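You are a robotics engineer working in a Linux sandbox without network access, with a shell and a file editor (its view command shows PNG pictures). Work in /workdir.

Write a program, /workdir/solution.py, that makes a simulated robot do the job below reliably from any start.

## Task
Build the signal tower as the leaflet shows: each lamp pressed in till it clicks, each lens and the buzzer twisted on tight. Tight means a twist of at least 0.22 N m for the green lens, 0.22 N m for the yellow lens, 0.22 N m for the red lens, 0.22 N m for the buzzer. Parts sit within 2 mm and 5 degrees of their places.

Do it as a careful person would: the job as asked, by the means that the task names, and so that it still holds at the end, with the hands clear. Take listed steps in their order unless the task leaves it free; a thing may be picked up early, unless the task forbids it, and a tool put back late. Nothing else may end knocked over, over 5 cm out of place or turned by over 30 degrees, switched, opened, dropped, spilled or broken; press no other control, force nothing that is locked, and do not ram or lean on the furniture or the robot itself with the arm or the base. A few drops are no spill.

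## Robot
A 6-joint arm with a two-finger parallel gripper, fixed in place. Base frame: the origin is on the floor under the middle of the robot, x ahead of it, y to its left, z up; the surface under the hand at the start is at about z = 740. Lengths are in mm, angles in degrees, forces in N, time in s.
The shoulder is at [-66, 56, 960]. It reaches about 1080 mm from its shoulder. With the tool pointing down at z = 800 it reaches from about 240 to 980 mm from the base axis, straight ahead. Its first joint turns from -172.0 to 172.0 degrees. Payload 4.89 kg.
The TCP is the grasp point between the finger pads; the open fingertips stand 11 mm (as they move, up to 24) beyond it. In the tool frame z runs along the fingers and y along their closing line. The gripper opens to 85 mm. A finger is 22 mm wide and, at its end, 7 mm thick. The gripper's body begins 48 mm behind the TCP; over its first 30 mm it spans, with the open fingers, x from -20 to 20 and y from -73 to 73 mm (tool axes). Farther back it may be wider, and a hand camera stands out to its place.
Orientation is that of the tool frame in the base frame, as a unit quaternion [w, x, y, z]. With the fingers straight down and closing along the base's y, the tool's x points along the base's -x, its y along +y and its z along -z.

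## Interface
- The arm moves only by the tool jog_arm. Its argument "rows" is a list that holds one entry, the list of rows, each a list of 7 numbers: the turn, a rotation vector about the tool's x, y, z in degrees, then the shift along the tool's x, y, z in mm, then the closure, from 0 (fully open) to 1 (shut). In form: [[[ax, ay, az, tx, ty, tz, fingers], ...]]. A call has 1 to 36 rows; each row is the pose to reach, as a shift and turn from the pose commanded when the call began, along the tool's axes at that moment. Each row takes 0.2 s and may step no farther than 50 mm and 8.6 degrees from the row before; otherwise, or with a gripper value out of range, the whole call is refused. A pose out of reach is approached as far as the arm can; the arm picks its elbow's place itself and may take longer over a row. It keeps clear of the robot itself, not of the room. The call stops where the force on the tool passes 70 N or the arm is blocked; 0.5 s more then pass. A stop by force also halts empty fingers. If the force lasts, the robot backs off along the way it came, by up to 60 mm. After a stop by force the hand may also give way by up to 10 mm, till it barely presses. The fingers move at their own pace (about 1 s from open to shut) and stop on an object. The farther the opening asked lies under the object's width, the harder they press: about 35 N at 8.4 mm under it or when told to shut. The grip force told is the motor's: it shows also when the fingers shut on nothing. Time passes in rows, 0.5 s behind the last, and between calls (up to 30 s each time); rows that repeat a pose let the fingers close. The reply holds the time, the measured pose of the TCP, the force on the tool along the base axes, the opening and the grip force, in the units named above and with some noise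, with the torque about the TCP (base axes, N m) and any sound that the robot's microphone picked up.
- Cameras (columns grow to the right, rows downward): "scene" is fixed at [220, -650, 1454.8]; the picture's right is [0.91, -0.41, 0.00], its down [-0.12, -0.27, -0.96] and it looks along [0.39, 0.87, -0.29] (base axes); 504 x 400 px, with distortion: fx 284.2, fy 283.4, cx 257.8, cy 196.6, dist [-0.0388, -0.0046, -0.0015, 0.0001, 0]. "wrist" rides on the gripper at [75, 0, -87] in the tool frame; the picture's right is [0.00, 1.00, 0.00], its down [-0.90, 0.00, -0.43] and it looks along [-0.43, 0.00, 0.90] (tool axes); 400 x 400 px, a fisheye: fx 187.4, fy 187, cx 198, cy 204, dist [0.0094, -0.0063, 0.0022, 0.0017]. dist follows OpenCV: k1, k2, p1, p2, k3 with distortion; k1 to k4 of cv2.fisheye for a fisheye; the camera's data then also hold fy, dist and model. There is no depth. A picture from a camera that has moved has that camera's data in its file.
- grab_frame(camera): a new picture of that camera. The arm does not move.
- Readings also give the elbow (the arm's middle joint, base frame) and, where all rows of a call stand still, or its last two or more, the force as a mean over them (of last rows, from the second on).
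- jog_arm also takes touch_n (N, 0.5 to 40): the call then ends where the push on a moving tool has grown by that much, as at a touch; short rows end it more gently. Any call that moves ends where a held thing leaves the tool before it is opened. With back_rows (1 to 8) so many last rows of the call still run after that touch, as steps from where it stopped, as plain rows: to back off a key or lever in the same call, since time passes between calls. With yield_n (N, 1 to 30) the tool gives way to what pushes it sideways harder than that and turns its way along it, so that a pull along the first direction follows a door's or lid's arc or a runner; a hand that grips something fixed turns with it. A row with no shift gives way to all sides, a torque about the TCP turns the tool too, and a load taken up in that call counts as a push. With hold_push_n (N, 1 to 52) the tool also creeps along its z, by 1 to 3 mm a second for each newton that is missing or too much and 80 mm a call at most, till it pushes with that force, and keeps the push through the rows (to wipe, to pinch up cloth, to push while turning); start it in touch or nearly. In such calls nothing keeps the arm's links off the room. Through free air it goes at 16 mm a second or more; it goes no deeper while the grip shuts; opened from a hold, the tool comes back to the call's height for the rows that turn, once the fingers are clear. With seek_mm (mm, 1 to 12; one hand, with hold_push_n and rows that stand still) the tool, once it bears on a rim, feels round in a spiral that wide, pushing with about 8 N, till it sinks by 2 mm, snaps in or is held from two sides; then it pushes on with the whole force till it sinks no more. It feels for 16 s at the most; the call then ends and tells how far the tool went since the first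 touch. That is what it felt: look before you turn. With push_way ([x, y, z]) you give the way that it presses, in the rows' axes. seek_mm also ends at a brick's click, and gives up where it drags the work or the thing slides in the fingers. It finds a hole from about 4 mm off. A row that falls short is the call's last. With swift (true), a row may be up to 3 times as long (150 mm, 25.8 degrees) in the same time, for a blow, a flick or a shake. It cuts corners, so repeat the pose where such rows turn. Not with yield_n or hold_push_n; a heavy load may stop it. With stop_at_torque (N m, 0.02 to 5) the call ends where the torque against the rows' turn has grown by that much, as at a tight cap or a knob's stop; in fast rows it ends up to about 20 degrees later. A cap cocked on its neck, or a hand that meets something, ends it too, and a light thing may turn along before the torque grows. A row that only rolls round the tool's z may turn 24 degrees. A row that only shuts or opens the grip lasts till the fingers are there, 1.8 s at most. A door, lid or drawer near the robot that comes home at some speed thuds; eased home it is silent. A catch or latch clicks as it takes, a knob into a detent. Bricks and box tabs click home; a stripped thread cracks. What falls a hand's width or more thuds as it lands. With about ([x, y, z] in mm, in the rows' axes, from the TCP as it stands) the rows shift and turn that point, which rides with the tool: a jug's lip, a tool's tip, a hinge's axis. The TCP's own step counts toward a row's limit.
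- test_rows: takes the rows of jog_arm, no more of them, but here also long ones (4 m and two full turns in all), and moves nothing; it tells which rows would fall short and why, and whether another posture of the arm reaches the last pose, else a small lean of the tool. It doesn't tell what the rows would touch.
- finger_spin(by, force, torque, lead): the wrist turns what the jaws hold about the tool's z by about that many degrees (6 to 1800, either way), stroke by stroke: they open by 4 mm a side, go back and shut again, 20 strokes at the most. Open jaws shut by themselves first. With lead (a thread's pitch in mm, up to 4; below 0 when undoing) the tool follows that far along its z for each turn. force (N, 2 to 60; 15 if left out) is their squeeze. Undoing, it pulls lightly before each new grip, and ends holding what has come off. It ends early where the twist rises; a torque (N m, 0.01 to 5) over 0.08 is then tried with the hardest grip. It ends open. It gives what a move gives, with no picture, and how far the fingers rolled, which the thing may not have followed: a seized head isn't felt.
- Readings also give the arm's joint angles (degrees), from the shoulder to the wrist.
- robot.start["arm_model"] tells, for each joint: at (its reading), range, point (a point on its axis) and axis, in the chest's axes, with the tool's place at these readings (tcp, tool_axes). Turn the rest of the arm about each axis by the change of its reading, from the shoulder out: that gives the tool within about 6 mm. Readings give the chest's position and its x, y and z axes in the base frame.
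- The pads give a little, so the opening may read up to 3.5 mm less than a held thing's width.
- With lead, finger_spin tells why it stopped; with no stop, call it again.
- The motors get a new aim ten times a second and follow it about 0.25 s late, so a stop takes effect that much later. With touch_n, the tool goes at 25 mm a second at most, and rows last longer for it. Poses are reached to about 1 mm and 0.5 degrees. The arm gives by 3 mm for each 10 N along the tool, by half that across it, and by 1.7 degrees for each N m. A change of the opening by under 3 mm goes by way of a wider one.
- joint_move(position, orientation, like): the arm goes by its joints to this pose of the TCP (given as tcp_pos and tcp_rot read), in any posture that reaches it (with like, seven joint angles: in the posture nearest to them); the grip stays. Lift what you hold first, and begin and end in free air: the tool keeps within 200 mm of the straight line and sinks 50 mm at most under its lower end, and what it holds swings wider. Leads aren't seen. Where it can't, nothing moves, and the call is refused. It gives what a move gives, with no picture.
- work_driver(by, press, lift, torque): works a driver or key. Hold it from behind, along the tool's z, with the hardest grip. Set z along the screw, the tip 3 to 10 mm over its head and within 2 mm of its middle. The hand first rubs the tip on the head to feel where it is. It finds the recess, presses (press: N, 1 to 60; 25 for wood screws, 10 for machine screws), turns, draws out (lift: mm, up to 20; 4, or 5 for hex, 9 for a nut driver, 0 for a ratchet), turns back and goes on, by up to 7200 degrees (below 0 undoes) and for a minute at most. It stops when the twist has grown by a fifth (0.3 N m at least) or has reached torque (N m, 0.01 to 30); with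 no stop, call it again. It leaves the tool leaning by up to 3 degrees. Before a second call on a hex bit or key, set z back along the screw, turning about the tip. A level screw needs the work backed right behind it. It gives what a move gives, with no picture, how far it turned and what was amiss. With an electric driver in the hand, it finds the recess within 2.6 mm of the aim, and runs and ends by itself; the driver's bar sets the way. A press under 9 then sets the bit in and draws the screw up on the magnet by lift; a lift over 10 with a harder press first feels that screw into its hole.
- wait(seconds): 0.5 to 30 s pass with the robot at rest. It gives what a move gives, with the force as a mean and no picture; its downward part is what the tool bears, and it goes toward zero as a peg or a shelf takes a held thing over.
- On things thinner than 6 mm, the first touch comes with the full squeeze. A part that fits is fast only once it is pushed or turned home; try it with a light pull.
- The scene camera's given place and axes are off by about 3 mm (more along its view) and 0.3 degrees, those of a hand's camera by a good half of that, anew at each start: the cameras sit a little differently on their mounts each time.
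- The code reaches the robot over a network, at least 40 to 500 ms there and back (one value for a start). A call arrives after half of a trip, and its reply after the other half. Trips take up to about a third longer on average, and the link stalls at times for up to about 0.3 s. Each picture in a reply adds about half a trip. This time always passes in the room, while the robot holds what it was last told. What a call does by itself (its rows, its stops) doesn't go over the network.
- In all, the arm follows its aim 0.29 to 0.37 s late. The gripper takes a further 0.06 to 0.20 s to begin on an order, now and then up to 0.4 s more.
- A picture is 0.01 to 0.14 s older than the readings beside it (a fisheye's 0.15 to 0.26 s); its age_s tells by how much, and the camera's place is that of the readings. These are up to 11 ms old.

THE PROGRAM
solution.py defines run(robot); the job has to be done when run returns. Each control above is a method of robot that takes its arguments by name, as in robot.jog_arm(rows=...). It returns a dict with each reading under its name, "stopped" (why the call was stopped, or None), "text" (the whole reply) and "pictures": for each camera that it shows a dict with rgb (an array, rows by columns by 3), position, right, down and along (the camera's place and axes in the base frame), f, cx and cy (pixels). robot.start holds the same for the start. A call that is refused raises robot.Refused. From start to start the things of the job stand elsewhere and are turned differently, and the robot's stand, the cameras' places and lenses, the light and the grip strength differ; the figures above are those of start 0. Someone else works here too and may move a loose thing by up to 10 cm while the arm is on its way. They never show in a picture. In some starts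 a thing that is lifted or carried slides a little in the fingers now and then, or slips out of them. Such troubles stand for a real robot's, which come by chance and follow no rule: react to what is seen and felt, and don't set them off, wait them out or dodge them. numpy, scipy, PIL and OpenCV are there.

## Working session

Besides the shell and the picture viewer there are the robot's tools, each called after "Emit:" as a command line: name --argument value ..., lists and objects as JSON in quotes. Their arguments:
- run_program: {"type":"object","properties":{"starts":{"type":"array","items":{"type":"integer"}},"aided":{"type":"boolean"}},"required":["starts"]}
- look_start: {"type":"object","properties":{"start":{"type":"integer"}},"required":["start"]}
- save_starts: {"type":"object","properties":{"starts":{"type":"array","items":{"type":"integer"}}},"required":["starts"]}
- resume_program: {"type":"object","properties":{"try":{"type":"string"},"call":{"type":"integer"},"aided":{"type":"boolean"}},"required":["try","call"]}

Start 0 reads:
time: 0.0
tcp_pos: [153.3, 534.8, 1099.3]
tcp_rot: [0.0, 0.0, 1.0, 0.0]
contact_force: [-0.2, 0.5, -0.1]
moment: [0.01, -0.01, -0.01]
gripper_width: 85.2
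gripper_force: 0.1
joint angles: [65.8, 4.9, 0.0, 91.3, 96.2, 90.0, 65.9]
elbow: [71.0, 36.4, 1385.1]
chest position: [0.1, 0.1, 960.1]
chest axes: [[1.0, -0.0004, 0.0], [0.0004, 1.0, 0.0], [0.0, 0.0, 1.0]]
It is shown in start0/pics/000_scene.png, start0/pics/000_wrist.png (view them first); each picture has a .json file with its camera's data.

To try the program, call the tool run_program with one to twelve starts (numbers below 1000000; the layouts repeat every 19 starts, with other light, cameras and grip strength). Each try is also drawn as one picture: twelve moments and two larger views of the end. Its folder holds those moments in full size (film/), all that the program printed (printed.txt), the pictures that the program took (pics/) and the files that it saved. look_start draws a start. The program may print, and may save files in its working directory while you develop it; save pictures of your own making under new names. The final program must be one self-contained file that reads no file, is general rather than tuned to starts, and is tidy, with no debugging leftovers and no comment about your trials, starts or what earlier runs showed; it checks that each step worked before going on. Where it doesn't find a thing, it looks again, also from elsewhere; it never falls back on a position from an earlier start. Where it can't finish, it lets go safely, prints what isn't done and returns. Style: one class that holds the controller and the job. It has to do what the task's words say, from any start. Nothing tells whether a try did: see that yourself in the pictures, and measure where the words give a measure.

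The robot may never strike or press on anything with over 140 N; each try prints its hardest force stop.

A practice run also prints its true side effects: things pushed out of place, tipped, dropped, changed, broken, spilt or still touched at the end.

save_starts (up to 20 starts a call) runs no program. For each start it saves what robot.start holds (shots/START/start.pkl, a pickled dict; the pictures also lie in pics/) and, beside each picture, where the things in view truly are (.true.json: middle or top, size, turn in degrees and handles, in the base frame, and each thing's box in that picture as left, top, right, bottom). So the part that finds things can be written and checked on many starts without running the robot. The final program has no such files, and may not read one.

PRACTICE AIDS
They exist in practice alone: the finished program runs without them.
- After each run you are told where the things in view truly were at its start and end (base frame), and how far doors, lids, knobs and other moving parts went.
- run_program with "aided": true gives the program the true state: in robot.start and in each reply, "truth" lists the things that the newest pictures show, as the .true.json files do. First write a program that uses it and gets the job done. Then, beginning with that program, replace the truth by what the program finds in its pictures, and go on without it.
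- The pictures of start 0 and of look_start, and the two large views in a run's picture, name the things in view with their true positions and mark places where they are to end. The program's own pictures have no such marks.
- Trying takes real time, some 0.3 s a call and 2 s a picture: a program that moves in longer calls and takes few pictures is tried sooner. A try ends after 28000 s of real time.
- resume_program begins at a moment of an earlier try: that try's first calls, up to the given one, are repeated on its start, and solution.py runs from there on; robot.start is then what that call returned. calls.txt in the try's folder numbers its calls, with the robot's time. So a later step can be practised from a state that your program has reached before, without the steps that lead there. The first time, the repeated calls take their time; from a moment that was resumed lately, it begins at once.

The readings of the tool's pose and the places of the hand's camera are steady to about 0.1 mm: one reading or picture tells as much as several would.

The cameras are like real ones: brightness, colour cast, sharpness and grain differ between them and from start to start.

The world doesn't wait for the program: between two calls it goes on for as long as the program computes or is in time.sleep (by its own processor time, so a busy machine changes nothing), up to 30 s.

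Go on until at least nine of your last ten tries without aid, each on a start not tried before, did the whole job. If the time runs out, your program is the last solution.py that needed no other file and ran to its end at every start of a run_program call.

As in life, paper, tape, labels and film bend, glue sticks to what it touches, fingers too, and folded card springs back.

```bash
cd /workdir; ls -laR . | head -50; cat start0/pics/*.json; nproc; free -g; python3 -c "import cv2, scipy, numpy; print(cv2.__version__, scipy.__version__, numpy.__version__)"
```

```text
.:
total 16
drwxr-xr-x  4 agent agent 4096 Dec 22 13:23 .
drwxr-xr-x 22 root  root  4096 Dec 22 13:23 ..
drwxr-xr-x  2 agent agent 4096 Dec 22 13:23 pics
drwxr-xr-x  3 agent agent 4096 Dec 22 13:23 start0

./pics:
total 8
drwxr-xr-x 2 agent agent 4096 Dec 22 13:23 .
drwxr-xr-x 4 agent agent 4096 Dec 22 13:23 ..

./start0:
total 12
drwxr-xr-x 3 agent agent 4096 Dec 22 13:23 .
drwxr-xr-x 4 agent agent 4096 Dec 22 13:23 ..
drwxr-xr-x 2 agent agent 4096 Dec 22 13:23 pics

./start0/pics:
total 440
drwxr-xr-x 2 agent agent   4096 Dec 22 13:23 .
drwxr-xr-x 3 agent agent   4096 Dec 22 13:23 ..
-rw-r--r-- 1 agent agent    275 Jan  1  1970 000_scene.json
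-rw-r--r-- 1 agent agent 229766 Jan  1  1970 000_scene.png
-rw-r--r-- 1 agent agent    267 Jan  1  1970 000_wrist.json
-rw-r--r-- 1 agent agent 199885 Jan  1  1970 000_wrist.png
{"position": [220.0, -650.0, 1454.8], "right": [0.9121, -0.41, 0.0], "down": [-0.1196, -0.2661, -0.9565], "along": [0.3921, 0.8724, -0.2917], "f": 284.2, "cx": 257.8, "cy": 196.6, "fy": 283.4, "dist": [-0.0388, -0.0046, -0.0015, 0.0001, 0], "model": "radial", "age_s": 0.088}{"position": [79.0, 535.4, 1186.4], "right": [0.0003, 1.0, -0.0], "down": [0.9028, -0.0003, 0.4302], "along": [0.4302, -0.0001, -0.9028], "f": 187.4, "cx": 198.0, "cy": 204.0, "fy": 187.0, "dist": [0.0094, -0.0063, 0.0022, 0.0017], "model": "fisheye", "age_s": 0.226}2
               total        used        free      shared  buff/cache   available
Mem:               3           0           3           0           0           3
Swap:              0           0           0
4.12.0 1.16.1 2.3.5
```

View /workdir/start0/pics/000_scene.png

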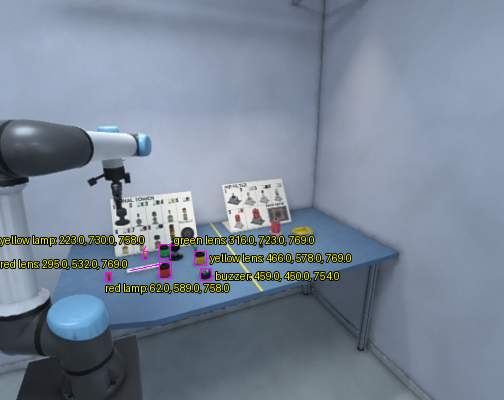

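View /workdir/start0/pics/000_wrist.png

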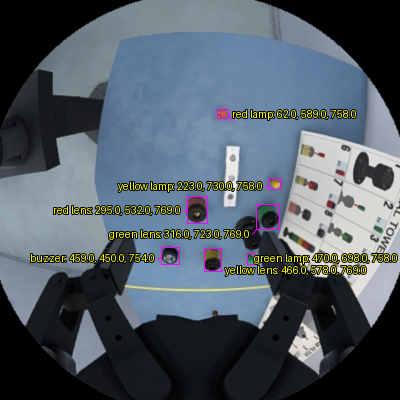

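Emit:
save_starts --starts '[0,1,2,3,4,5,6,7,8,9,10,11,12,13,14,15,16,17,18]'

```text
shots/0: start.pkl, pics/000_scene.true.json, pics/000_wrist.true.json
shots/1: start.pkl, pics/000_scene.true.json, pics/000_wrist.true.json
shots/2: start.pkl, pics/000_scene.true.json, pics/000_wrist.true.json
shots/3: start.pkl, pics/000_scene.true.json, pics/000_wrist.true.json
shots/4: start.pkl, pics/000_scene.true.json, pics/000_wrist.true.json
shots/5: start.pkl, pics/000_scene.true.json, pics/000_wrist.true.json
shots/6: start.pkl, pics/000_scene.true.json, pics/000_wrist.true.json
shots/7: start.pkl, pics/000_scene.true.json, pics/000_wrist.true.json
shots/8: start.pkl, pics/000_scene.true.json, pics/000_wrist.true.json
shots/9: start.pkl, pics/000_scene.true.json, pics/000_wrist.true.json
shots/10: start.pkl, pics/000_scene.true.json, pics/000_wrist.true.json
shots/11: start.pkl, pics/000_scene.true.json, pics/000_wrist.true.json
shots/12: start.pkl, pics/000_scene.true.json, pics/000_wrist.true.json
shots/13: start.pkl, pics/000_scene.true.json, pics/000_wrist.true.json
shots/14: start.pkl, pics/000_scene.true.json, pics/000_wrist.true.json
shots/15: start.pkl, pics/000_scene.true.json, pics/000_wrist.true.json
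shots/16: start.pkl, pics/000_scene.true.json, pics/000_wrist.true.json
shots/17: start.pkl, pics/000_scene.true.json, pics/000_wrist.true.json
shots/18: start.pkl, pics/000_scene.true.json, pics/000_wrist.true.json
```

```bash
cd /workdir; ls -R shots | head -30; cat shots/0/pics/*.true.json; python3 -c "
import pickle
d=pickle.load(open('shots/0/start.pkl','rb'))
for k,v in d.items():
    if k!='pictures': print(k,v)
for k,v in d['pictures'].items(): print(k,{a:(b if a!='rgb' else b.shape) for a,b in v.items()})
"
```

```text
shots:
0
1
10
11
12
13
14
15
16
17
18
2
3
4
5
6
7
8
9

shots/0:
pics
start.pkl

shots/0/pics:
000_scene.json
000_scene.png
000_scene.true.json
000_wrist.json
{"time_s": 0.0, "things": [{"name": "green lamp", "centre": [470.0, 698.0, 758.0], "size": [18.0, 18.0, 37.0], "yaw": 17.0, "tilt": 0, "foot_top_z": [740.0, 777.0]}, {"name": "green lens", "centre": [316.0, 723.0, 769.0], "size": [50.0, 50.0, 58.0], "yaw": -56.0, "tilt": 0, "foot_top_z": [740.0, 798.0], "box": [159, 244, 170, 258]}, {"name": "yellow lamp", "centre": [223.0, 730.0, 758.0], "size": [18.0, 18.0, 37.0], "yaw": 48.0, "tilt": 0, "foot_top_z": [740.0, 777.0], "box": [143, 251, 147, 259]}, {"name": "yellow lens", "centre": [466.0, 578.0, 769.0], "size": [50.0, 50.0, 58.0], "yaw": 26.0, "tilt": 0, "foot_top_z": [740.0, 798.0], "box": [194, 251, 206, 265]}, {"name": "red lamp", "centre": [62.0, 589.0, 758.0], "size": [18.0, 18.0, 37.0], "yaw": 120.0, "tilt": 0, "foot_top_z": [740.0, 777.0], "box": [105, 272, 111, 281]}, {"name": "red lens", "centre": [295.0, 532.0, 769.0], "size": [50.0, 50.0, 58.0], "yaw": 154.0, "tilt": 0, "foot_top_z": [740.0, 798.0], "box": [159, 262, 171, 278]}, {"name": "buzzer", "centre": [459.0, 450.0, 754.0], "size": [50.0, 50.0, 28.0], "yaw": -50.0, "tilt":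 0, "foot_top_z": [740.0, 768.0], "box": [200, 268, 211, 280]}]}{"time_s": 0.0, "things": [{"name": "green lamp", "centre": [470.0, 698.0, 758.0], "size": [18.0, 18.0, 37.0], "yaw": 17.0, "tilt": 0, "foot_top_z": [740.0, 777.0], "box": [247, 253, 254, 264]}, {"name": "green lens", "centre": [316.0, 723.0, 769.0], "size": [50.0, 50.0, 58.0], "yaw": -56.0, "tilt": 0, "foot_top_z": [740.0, 798.0], "box": [256, 204, 279, 229]}, {"name": "yellow lamp", "centre": [223.0, 730.0, 758.0], "size": [18.0, 18.0, 37.0], "yaw": 48.0, "tilt": 0, "foot_top_z": [740.0, 777.0], "box": [269, 178, 280, 189]}, {"name": "yellow lens", "centre": [466.0, 578.0, 769.0], "size": [50.0, 50.0, 58.0], "yaw": 26.0, "tilt": 0, "foot_top_z": [740.0, 798.0], "box": [204, 248, 221, 271]}, {"name": "red lamp", "centre": [62.0, 589.0, 758.0], "size": [18.0, 18.0, 37.0], "yaw": 120.0, "tilt": 0, "foot_top_z": [740.0, 777.0], "box": [217, 109, 228, 118]}, {"name": "red lens", "centre": [295.0, 532.0, 769.0], "size": [50.0, 50.0, 58.0], "yaw": 154.0, "tilt": 0, "foot_top_z": [740.0, 798.0], "box": [187, 196, 207, 223]}, {"name": "buzzer", "centre": [459.0, 450.0, 754.0], "size": [50.0, 50.0, 28.0], "yaw": -50.0, "tilt": 0, "foot_top_z": [740.0, 768.0], "box": [161, 247, 179, 264]}]}stopped None
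text time: 0.0
tcp_pos: [153.3, 534.8, 1099.3]
tcp_rot: [0.0, 0.0, 1.0, 0.0]
contact_force: [-0.2, 0.5, -0.1]
moment: [0.01, -0.01, -0.01]
gripper_width: 85.2
gripper_force: 0.1
joint angles: [65.8, 4.9, 0.0, 91.3, 96.2, 90.0, 65.9]
elbow: [71.0, 36.4, 1385.1]
chest position: [0.1, 0.1, 960.1]
chest axes: [[1.0, -0.0004, 0.0], [0.0004, 1.0, 0.0], [0.0, 0.0, 1.0]]
time 0.0
tcp_pos [153.3, 534.8, 1099.3]
tcp_rot [0.0, 0.0, 1.0, 0.0]
contact_force [-0.2, 0.5, -0.1]
moment [0.01, -0.01, -0.01]
gripper_width 85.2
gripper_force 0.1
joint angles [65.8, 4.9, 0.0, 91.3, 96.2, 90.0, 65.9]
elbow [71.0, 36.4, 1385.1]
chest position [0.1, 0.1, 960.1]
chest axes [[1.0, -0.0004, 0.0], [0.0004, 1.0, 0.0], [0.0, 0.0, 1.0]]
arm_model {'at': [65.84, 4.91, 0.0, 91.27, 96.19, 90.0, 65.86], 'range': [[-170.0, 170.0], [-95.0, 112.0], [0.0, 0.0], [2.0, 164.0], [-66.0, 273.0], [-170.0, 170.0], [-175.0, 175.0]], 'point': [[60.0, 0.0, 0.0], [-65.9, 56.5, 0.0], [-65.9, 56.5, 0.0], [68.5, 36.1, 423.4], [228.0, 391.6, 381.2], [112.2, 443.6, 381.2], [153.1, 534.9, 281.2]], 'axis': [[0.0, 0.0, 1.0], [-0.9124, 0.4093, 0.0], [0.0, 0.0, 0.0], [-0.9124, 0.4093, 0.0], [0.9124, -0.4093, 0.0], [-0.4093, -0.9124, 0.0], [0.0, 0.0, -1.0]], 'slides': [False, False, False, False, False, False, False], 'tcp': [153.1, 534.9, 139.2], 'tool_axes': [[-1.0, 0.0004, 0.0], [0.0004, 1.0, 0.0], [0.0, 0.0, -1.0]]}
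scene {'position': array([ 220. , -650. , 1454.8]), 'right': array([ 0.9121, -0.41  ,  0.    ]), 'down': array([-0.1196, -0.2661, -0.9565]), 'along': array([ 0.3921,  0.8724, -0.2917]), 'f': 284.2, 'cx': 257.8, 'cy': 196.6, 'fy': 283.4, 'dist': array([-0.0388, -0.0046, -0.0015,  0.0001,  0.    ]), 'model': 'radial', 'age_s': 0.088, 'rgb': (400, 504, 3)}
wrist {'position': array([  79. ,  535.4, 1186.4]), 'right': array([ 3.e-04,  1.e+00, -0.e+00]), 'down': array([ 9.028e-01, -3.000e-04,  4.302e-01]), 'along': array([ 4.302e-01, -1.000e-04, -9.028e-01]), 'f': 187.4, 'cx': 198.0, 'cy': 204.0, 'fy': 187.0, 'dist': array([ 0.0094, -0.0063,  0.0022,  0.0017]), 'model': 'fisheye', 'age_s': 0.226, 'rgb': (400, 400, 3)}
```

```bash
cd /workdir; mkdir -p dev view; python3 -c "
import pickle,cv2,numpy as np
ims=[];sc=[]
for s in range(19):
    d=pickle.load(open(f'shots/{s}/start.pkl','rb'))
    print(s,d['tcp_pos'],d['tcp_rot'],d['joint angles'],d['chest position'],d['pictures']['scene']['position'],d['pictures']['wrist']['f'],d['pictures']['wrist']['rgb'].shape,d['pictures']['scene']['rgb'].shape)
    ims.append(d['pictures']['wrist']['rgb'][:,:,::-1]); sc.append(cv2.resize(d['pictures']['scene']['rgb'][:,:,::-1],(504,400)))
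ims.append(ims[0]*0); sc.append(sc[0]*0)
cv2.imwrite('view/w.png',np.vstack([np.hstack(ims[i*5:i*5+5]) for i in range(4)]))
cv2.imwrite('view/s.png',np.vstack([np.hstack(sc[i*4:i*4+4]) for i in range(5)]))
cv2.imwrite('view/w0.png',cv2.resize(ims[0],None,fx=3,fy=3,interpolation=cv2.INTER_CUBIC))
cv2.imwrite('view/s0.png',cv2.resize(sc[0][160:310,80:330],None,fx=6,fy=6,interpolation=cv2.INTER_CUBIC))
"
```

```text
0 [153.3, 534.8, 1099.3] [0.0, 0.0, 1.0, 0.0] [65.8, 4.9, 0.0, 91.3, 96.2, 90.0, 65.9] [0.1, 0.1, 960.1] [ 220.  -650.  1454.8] 187.4 (400, 400, 3) (400, 504, 3)
1 [34.7, 628.8, 1041.9] [0.0, 0.0, 1.0, 0.0] [80.0, 18.0, 0.0, 83.9, 101.9, 90.0, 80.0] [0.1, 0.0, 959.9] [ 400.   500.  1454.8] 187.4 (400, 400, 3) (400, 504, 3)
2 [524.9, 197.1, 1053.0] [0.0, 0.0, 1.0, 0.0] [7.6, 0.7, 0.0, 102.6, 103.3, 90.0, 7.6] [-0.1, 0.1, 959.9] [ 220.   500.  1294.7] 187.4 (400, 400, 3) (400, 504, 3)
3 [-70.6, 494.3, 1025.6] [0.0, 0.0, 1.0, 0.001] [89.7, 2.6, 0.0, 104.8, 107.4, 90.0, 89.7] [0.1, 0.0, 959.9] [ 220.  -500.  1294.8] 187.4 (400, 400, 3) (400, 504, 3)
4 [101.7, 565.7, 1055.1] [0.0, 0.0, 1.0, 0.0] [72.1, 9.2, 0.0, 92.9, 102.1, 90.0, 72.1] [-0.0, -0.0, 959.9] [ 400.   650.  1454.8] 187.4 (400, 400, 3) (400, 504, 3)
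5 [147.3, 464.0, 1017.8] [0.0, 0.0, 1.0, 0.0] [62.8, -2.6, 0.0, 111.1, 108.6, 90.0, 62.8] [-0.1, 0.3, 960.0] [ 220.   650.  1454.8] 187.4 (400, 400, 3) (400, 504, 3)
6 [433.3, 413.4, 1072.6] [0.0, 0.0, 1.0, 0.0] [34.0, 7.4, 0.0, 92.4, 99.8, 90.0, 34.0] [0.1, -0.1, 960.1] [  50.   650.  1294.7] 187.4 (400, 400, 3) (400, 504, 3)
7 [372.1, 338.7, 1087.7] [0.0, 0.0, 1.0, 0.0] [30.4, -6.5, 0.0, 104.1, 97.7, 90.0, 30.4] [-0.1, 0.0, 960.1] [ 400.   500.  1454.8] 187.4 (400, 400, 3) (400, 504, 3)
8 [436.3, 302.9, 1040.9] [-0.001, 0.0, 1.0, 0.0] [22.7, -1.9, 0.0, 107.0, 105.0, 90.0, 22.7] [-0.1, 0.2, 960.3] [  50.   500.  1454.8] 187.4 (400, 400, 3) (400, 504, 3)
9 [536.5, 161.0, 1042.0] [-0.001, -0.001, 1.0, 0.002] [3.1, 0.8, 0.0, 104.1, 104.8, 89.8, 3.1] [-0.1, 0.1, 959.9] [ 220.   500.  1294.7] 187.4 (400, 400, 3) (400, 504, 3)
10 [348.4, 536.9, 1084.4] [0.0, 0.0, 1.0, 0.0] [49.1, 14.3, 0.0, 82.3, 96.6, 90.0, 49.1] [-0.1, 0.0, 959.9] [ 220.  -500.  1454.7] 187.4 (400, 400, 3) (400, 504, 3)
11 [317.3, 344.9, 1047.5] [0.0, 0.0, 1.0, 0.0] [35.1, -9.9, 0.0, 113.0, 103.2, 90.0, 35.1] [0.1, 0.2, 960.1] [ 400.   650.  1454.8] 187.4 (400, 400, 3) (400, 504, 3)
12 [569.5, 272.0, 1018.6] [0.0, 0.0, 1.0, 0.0] [14.7, 11.8, 0.0, 95.3, 107.1, 90.0, 14.7] [-0.1, 0.1, 959.9] [ 400.   650.  1454.8] 187.4 (400, 400, 3) (400, 504, 3)
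13 [73.9, 562.6, 1065.2] [0.0, 0.0, 1.0, 0.0] [74.8, 8.3, 0.0, 92.5, 100.8, 90.0, 74.8] [-0.1, -0.1, 960.1] [ 400.   500.  1454.8] 187.4 (400, 400, 3) (400, 504, 3)
14 [469.6, -65.5, 1020.5] [0.0, -0.001, 1.0, -0.001] [-27.9, -11.1, 0.0, 118.2, 107.1, 90.1, -28.0] [-0.0, 0.0, 959.9] [  50.   650.  1454.7] 187.4 (400, 400, 3) (400, 504, 3)
15 [-151.1, -357.4, 1122.6] [0.0, 0.0, 1.0, 0.0] [78.2, -87.5, 0.0, 77.5, -10.0, 90.0, 78.2] [0.1, 0.1, 960.1] [  50.   650.  1454.8] 187.4 (400, 400, 3) (400, 504, 3)
16 [307.4, 509.0, 1079.9] [0.0, 0.0, 1.0, 0.0] [50.4, 8.4, 0.0, 90.2, 98.6, 90.0, 50.4] [-0.0, -0.1, 959.8] [ 400.   650.  1454.8] 187.4 (400, 400, 3) (400, 504, 3)
17 [556.5, 67.0, 1020.8] [0.0, 0.0, 1.0, 0.0] [-7.8, 1.4, 0.0, 106.7, 108.1, 90.0, -7.8] [0.0, -0.0, 960.1] [ 400.  -500.  1294.8] 187.4 (400, 400, 3) (400, 504, 3)
18 [270.7, 397.0, 1094.8] [0.0, 0.0, 1.0, 0.0] [44.7, -8.2, 0.0, 104.6, 96.4, 90.0, 44.7] [0.0, -0.0, 960.1] [ 400.  -500.  1294.8] 187.4 (400, 400, 3) (400, 504, 3)
```

View /workdir/view/w.png

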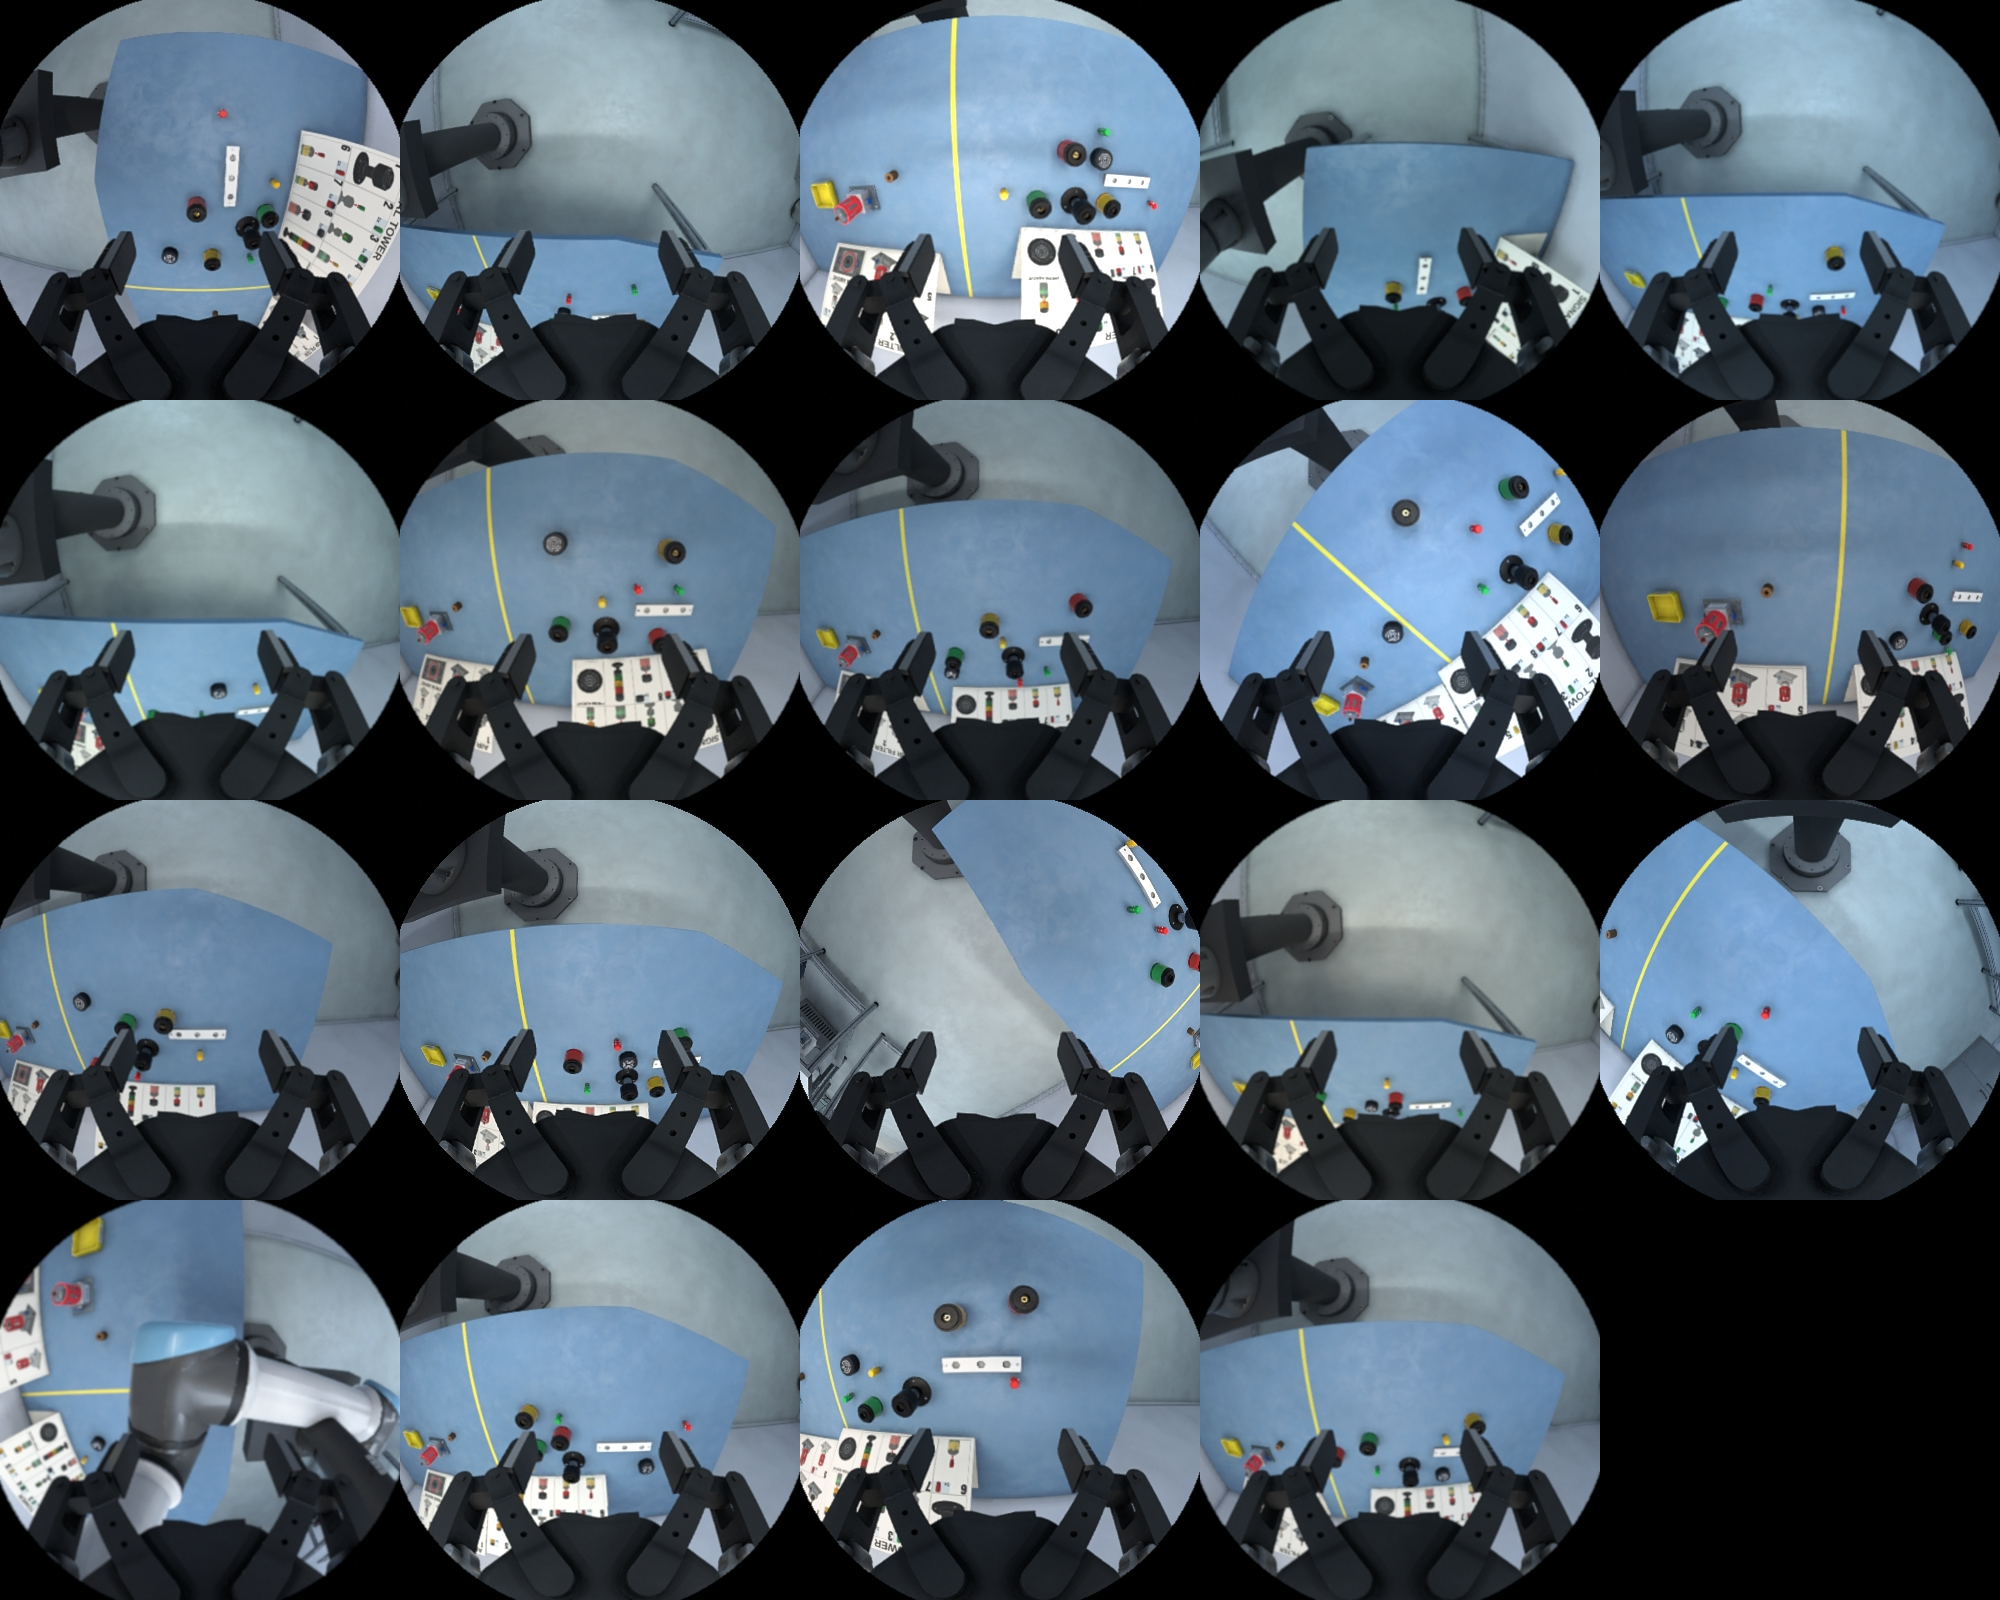

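View /workdir/view/s.png

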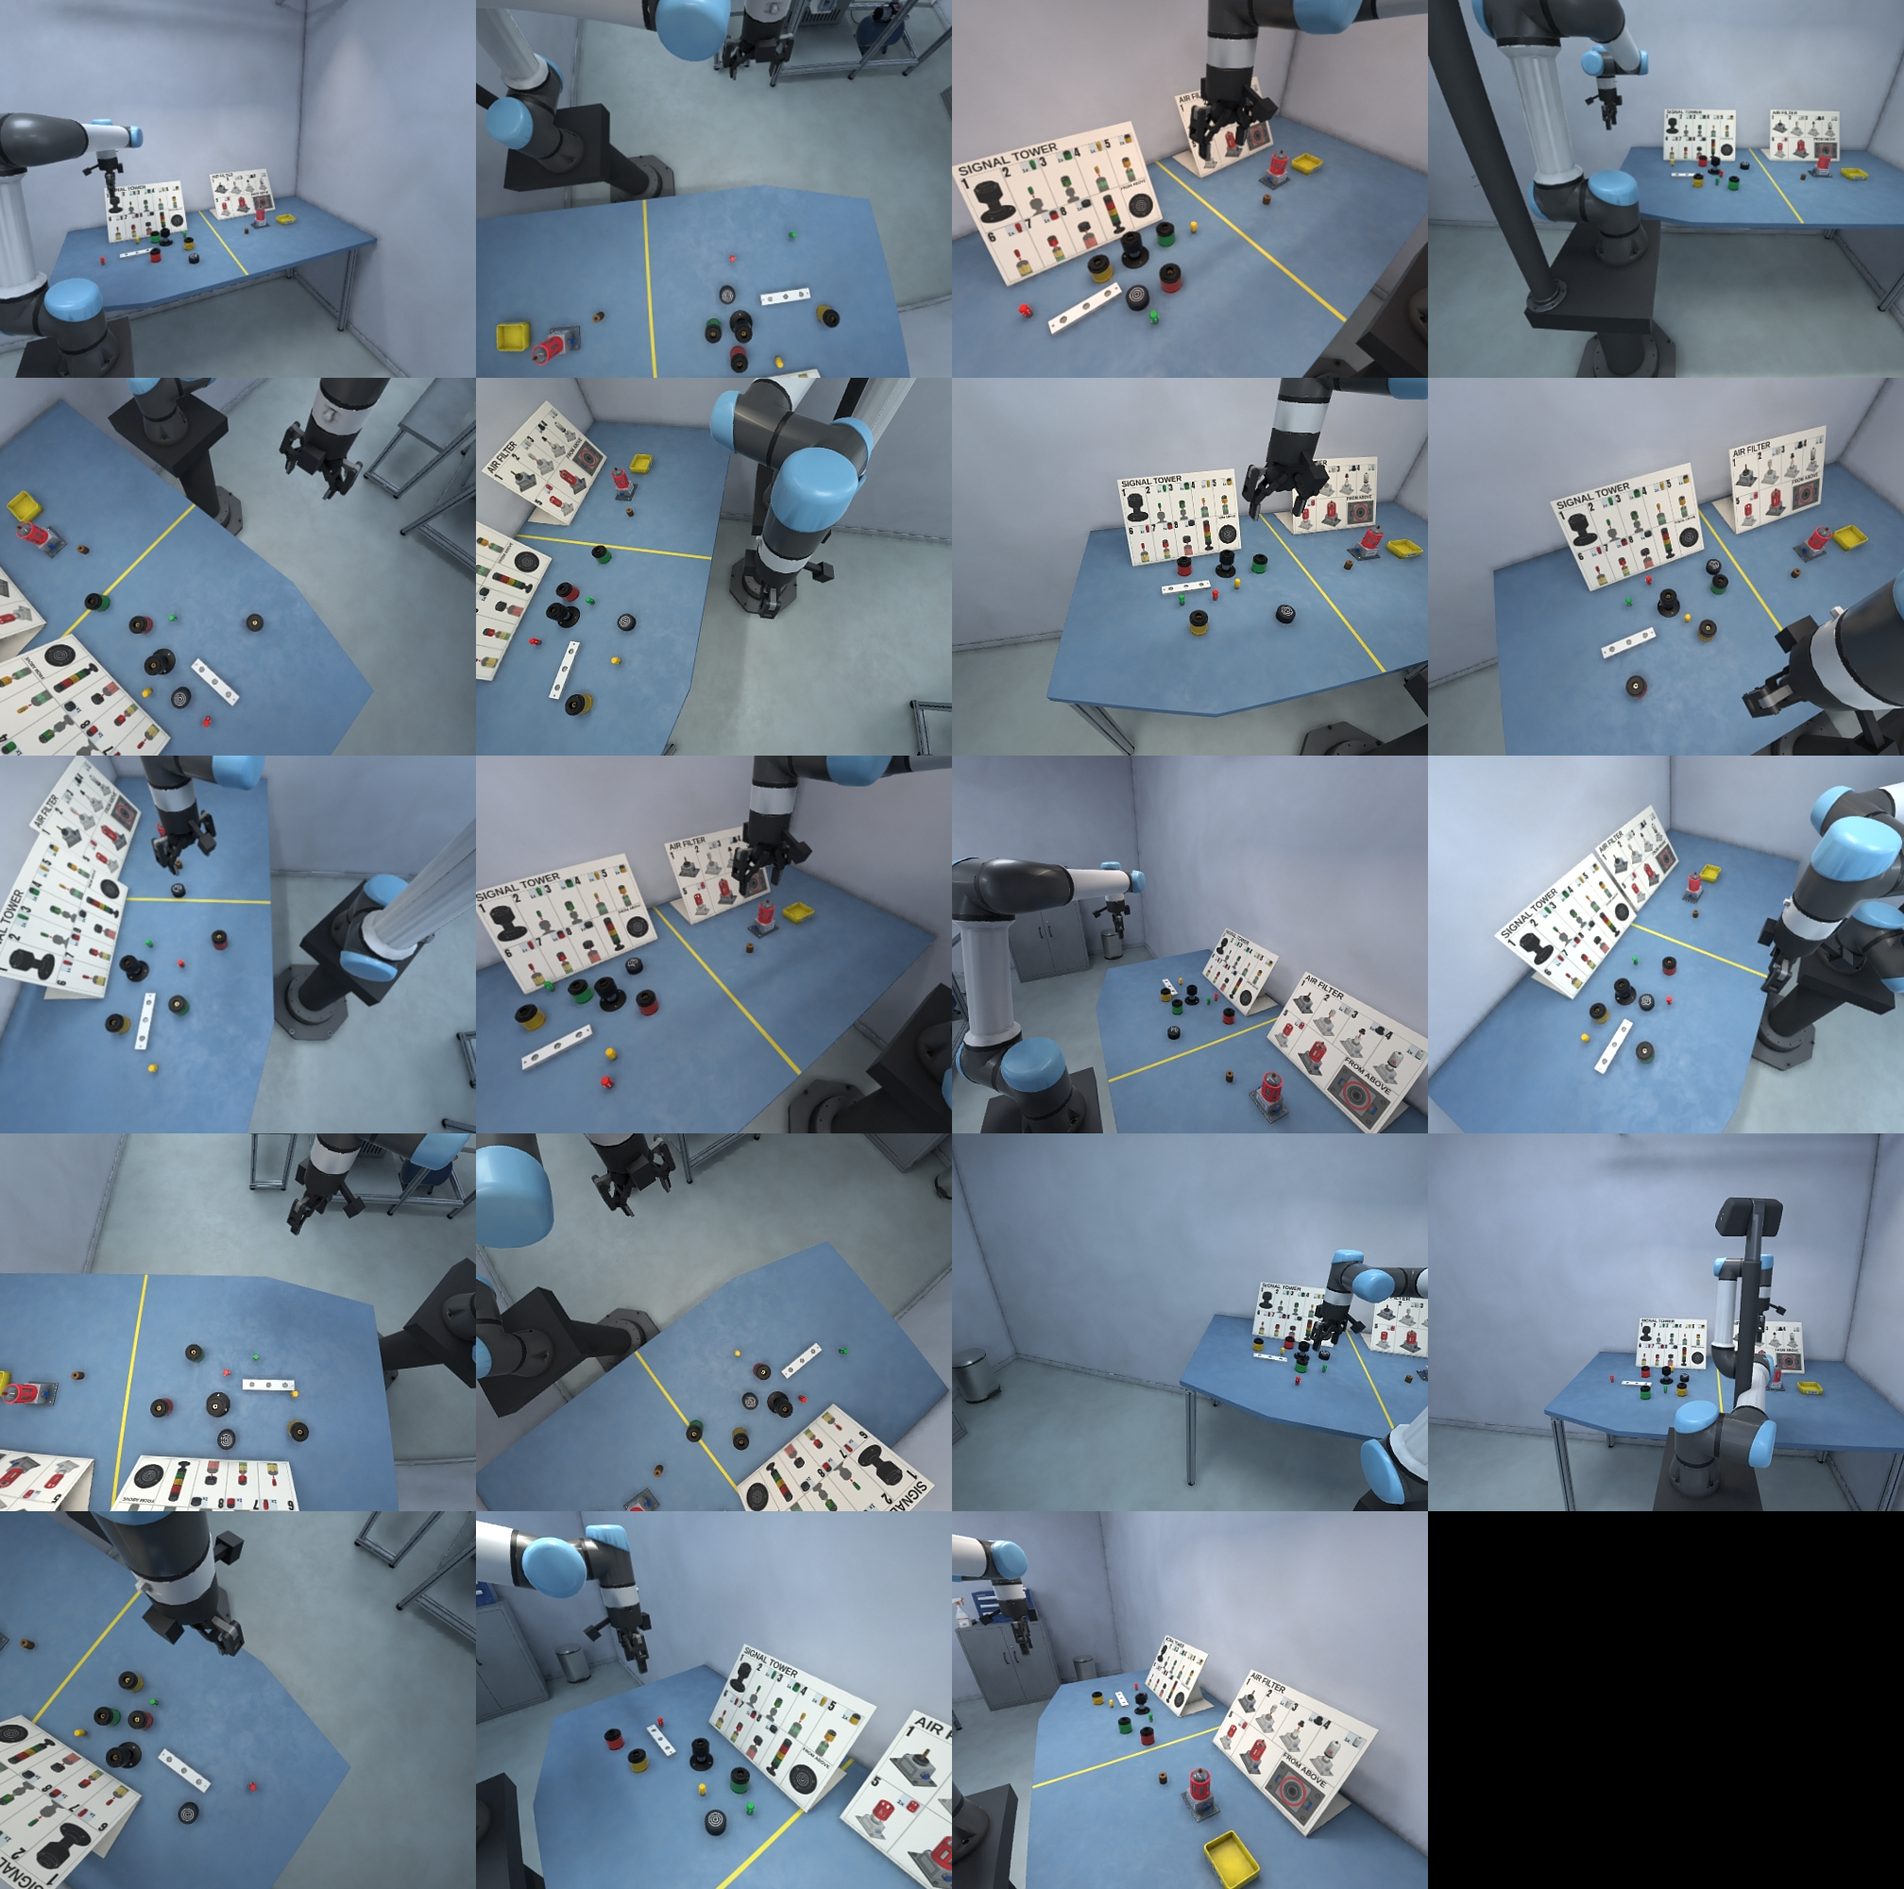

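View /workdir/view/s0.png

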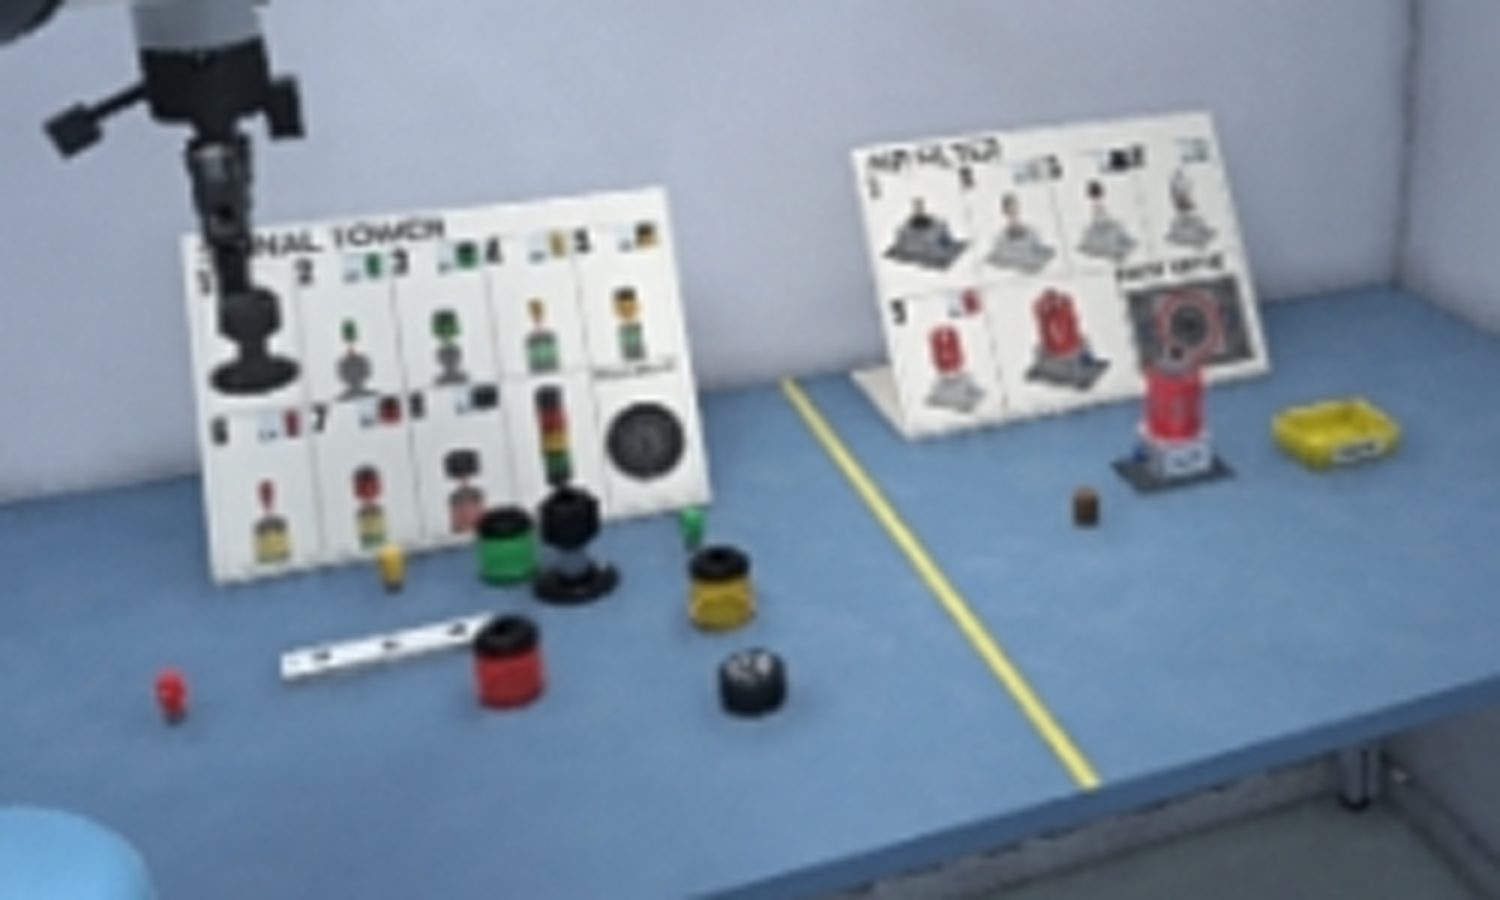

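```bash
cd /workdir; python3 -c "
import json,pickle,numpy as np
for s in range(19):
    T={}
    for c in ['scene','wrist']:
        for t in json.load(open(f'shots/{s}/pics/000_{c}.true.json'))['things']: T[t['name']]=t
    d=pickle.load(open(f'shots/{s}/start.pkl','rb'))
    print(s,' | '.join(f\"{k} {int(t['centre'][0])},{int(t['centre'][1])} {t['foot_top_z'][0]:.0f} t{t['tilt']}\" for k,t in sorted(T.items())), d['pictures']['scene']['f'], d['arm_model']['point'][0])
"
```

```text
0 buzzer 459,450 740 t0 | green lamp 470,698 740 t0 | green lens 316,723 740 t0 | red lamp 62,589 740 t0 | red lens 295,532 740 t0 | yellow lamp 223,730 740 t0 | yellow lens 466,578 740 t0 284.2 [60.0, 0.0, 0.0]
1 buzzer 587,504 740 t0 | green lamp 431,742 740 t0 | green lens 680,449 740 t0 | red lamp 480,534 740 t0 | red lens 768,513 740 t0 | yellow lamp 794,631 740 t0 | yellow lens 688,801 740 t0 219.1 [60.0, 0.0, 0.0]
2 baffle nut 618,-175 822 t0 | buzzer 517,435 740 t0 | dirty element 558,-55 740 t0 | filter bowl 618,-175 784 t0 | green lamp 454,428 740 t0 | green lens 627,289 740 t0 | red lamp 630,645 740 t0 | red lens 507,352 740 t0 | signal tower leaflet 811,457 740 t0 | yellow lamp 603,211 740 t0 | yellow lens 630,474 740 t0 263.5 [60.0, 0.0, 0.0]
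3 buzzer 587,683 740 t0 | green lamp 408,487 740 t0 | green lens 481,460 740 t0 | red lamp 440,565 740 t0 | red lens 358,713 740 t0 | yellow lens 316,481 740 t0 248.1 [60.0, 0.0, 0.0]
4 buzzer 658,642 740 t0 | green lamp 517,474 740 t0 | green lens 634,270 740 t0 | red lamp 653,735 740 t0 | red lens 592,419 740 t0 | yellow lamp 708,562 740 t0 | yellow lens 372,665 740 t0 243.8 [60.0, 0.0, 0.0]
5 buzzer 527,526 740 t0 | green lamp 666,477 740 t0 | green lens 691,305 740 t0 | red lamp 788,627 740 t0 | red lens 751,459 740 t0 | yellow lamp 520,639 740 t0 | yellow lens 583,761 740 t0 238.1 [60.0, 0.0, 0.0]
6 buzzer 404,322 740 t0 | green lamp 508,607 740 t0 | green lens 615,317 740 t0 | red lamp 508,504 740 t0 | red lens 653,577 740 t0 | yellow lamp 541,423 740 t0 | yellow lens 416,574 740 t0 246.3 [60.0, 0.0, 0.0]
7 buzzer 744,189 740 t0 | green lamp 734,495 740 t0 | green lens 673,210 740 t0 | red lamp 781,411 740 t0 | red lens 497,552 740 t0 | yellow lamp 613,352 740 t0 | yellow lens 555,317 740 t0 256.6 [60.0, 0.0, 0.0]
8 buzzer 615,292 740 t0 | dirty element 716,214 740 t0 | green lamp 500,493 740 t0 | green lens 270,542 740 t0 | red lamp 371,459 740 t0 | red lens 350,317 740 t0 | yellow lamp 186,691 740 t0 | yellow lens 345,700 740 t0 252.0 [60.0, 0.0, 0.0]
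9 baffle nut 668,-25 822 t0 | bowl guard 668,-25 784 t0 | buzzer 755,442 740 t0 | dirty element 608,95 740 t0 | filter bowl 668,-25 784 t0 | green lamp 813,674 740 t0 | green lens 738,600 740 t0 | red lamp 468,607 740 t0 | red lens 599,460 740 t0 | yellow lamp 521,581 740 t0 | yellow lens 728,728 740 t0 242.4 [60.0, 0.0, 0.0]
10 buzzer 467,208 740 t0 | green lamp 687,325 740 t0 | green lens 535,341 740 t0 | red lamp 735,337 740 t0 | red lens 710,187 740 t0 | yellow lamp 634,543 740 t0 | yellow lens 518,452 740 t0 255.6 [60.0, 0.0, 0.0]
11 buzzer 598,430 740 t0 | green lamp 712,313 740 t0 | green lens 524,564 740 t0 | red lamp 534,395 740 t0 | red lens 590,280 740 t0 | yellow lamp 702,609 740 t0 | yellow lens 709,530 740 t0 240.6 [60.0, 0.0, 0.0]
12 buzzer 329,782 740 t0 | green lamp 437,560 740 t0 | green lens 574,687 740 t0 | red lamp 465,656 740 t0 | red lens 520,860 740 t0 | yellow lamp 281,553 740 t0 | yellow lens 207,620 740 t0 238.9 [60.0, 0.0, 0.0]
13 buzzer 613,465 740 t0 | green lamp 680,816 740 t0 | green lens 576,269 740 t0 | red lamp 712,604 740 t0 | red lens 559,555 740 t0 | yellow lamp 464,528 740 t0 | yellow lens 683,368 740 t0 219.1 [60.0, 0.0, 0.0]
14 buzzer 661,-407 740 t0 | green lamp 586,-307 740 t0 | green lens 648,-227 740 t0 | red lamp 585,-134 740 t0 | red lens 816,-330 740 t0 | yellow lamp 779,-244 740 t0 | yellow lens 878,-175 740 t0 273.5 [60.0, 0.0, 0.0]
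15 buzzer 140,-700 740 t0 | dirty element -205,-608 740 t0 | green lamp 225,-560 740 t0 | green lens 315,-508 740 t0 | red lamp 523,-636 740 t0 | red lens 360,-728 740 t0 | yellow lamp 218,-788 740 t0 | yellow lens 143,-555 740 t0 291.9 [60.0, 0.0, 0.0]
16 buzzer 647,661 740 t0 | green lamp 469,409 740 t0 | green lens 575,332 740 t0 | red lamp 493,756 740 t0 | red lens 528,411 740 t0 | yellow lamp 654,298 740 t0 | yellow lens 462,324 740 t0 274.2 [60.0, 0.0, 0.0]
17 buzzer 548,-291 740 t0 | green lamp 631,-319 740 t0 | green lens 663,-246 740 t0 | red lamp 602,100 740 t0 | red lens 445,111 740 t0 | signal tower leaflet 838,-199 740 t0 | yellow lamp 569,-206 740 t0 | yellow lens 474,-17 740 t0 242.9 [60.0, 0.0, 0.0]
18 buzzer 665,548 740 t0 | green lamp 635,331 740 t0 | green lens 523,315 740 t0 | red lens 580,206 740 t0 | yellow lamp 511,534 740 t0 | yellow lens 461,612 740 t0 248.2 [60.0, 0.0, 0.0]
```

Emit:
look_start --start 2

```text
time: 0.0
tcp_pos: [524.9, 197.1, 1053.0]
tcp_rot: [0.0, 0.0, 1.0, 0.0]
contact_force: [-0.2, 0.9, -0.4]
moment: [0.01, 0.01, 0.02]
gripper_width: 85.1
gripper_force: 0.0
joint angles: [7.6, 0.7, 0.0, 102.6, 103.3, 90.0, 7.6]
elbow: [63.0, 6.7, 1386.1]
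chest position: [-0.1, 0.1, 959.9]
chest axes: [[1.0, 0.0, 0.0], [0.0, 1.0, 0.0], [0.0, 0.0, 1.0]]
pictures: runs/002_start2/pics/000_scene.png, runs/002_start2/pics/000_wrist.png
```

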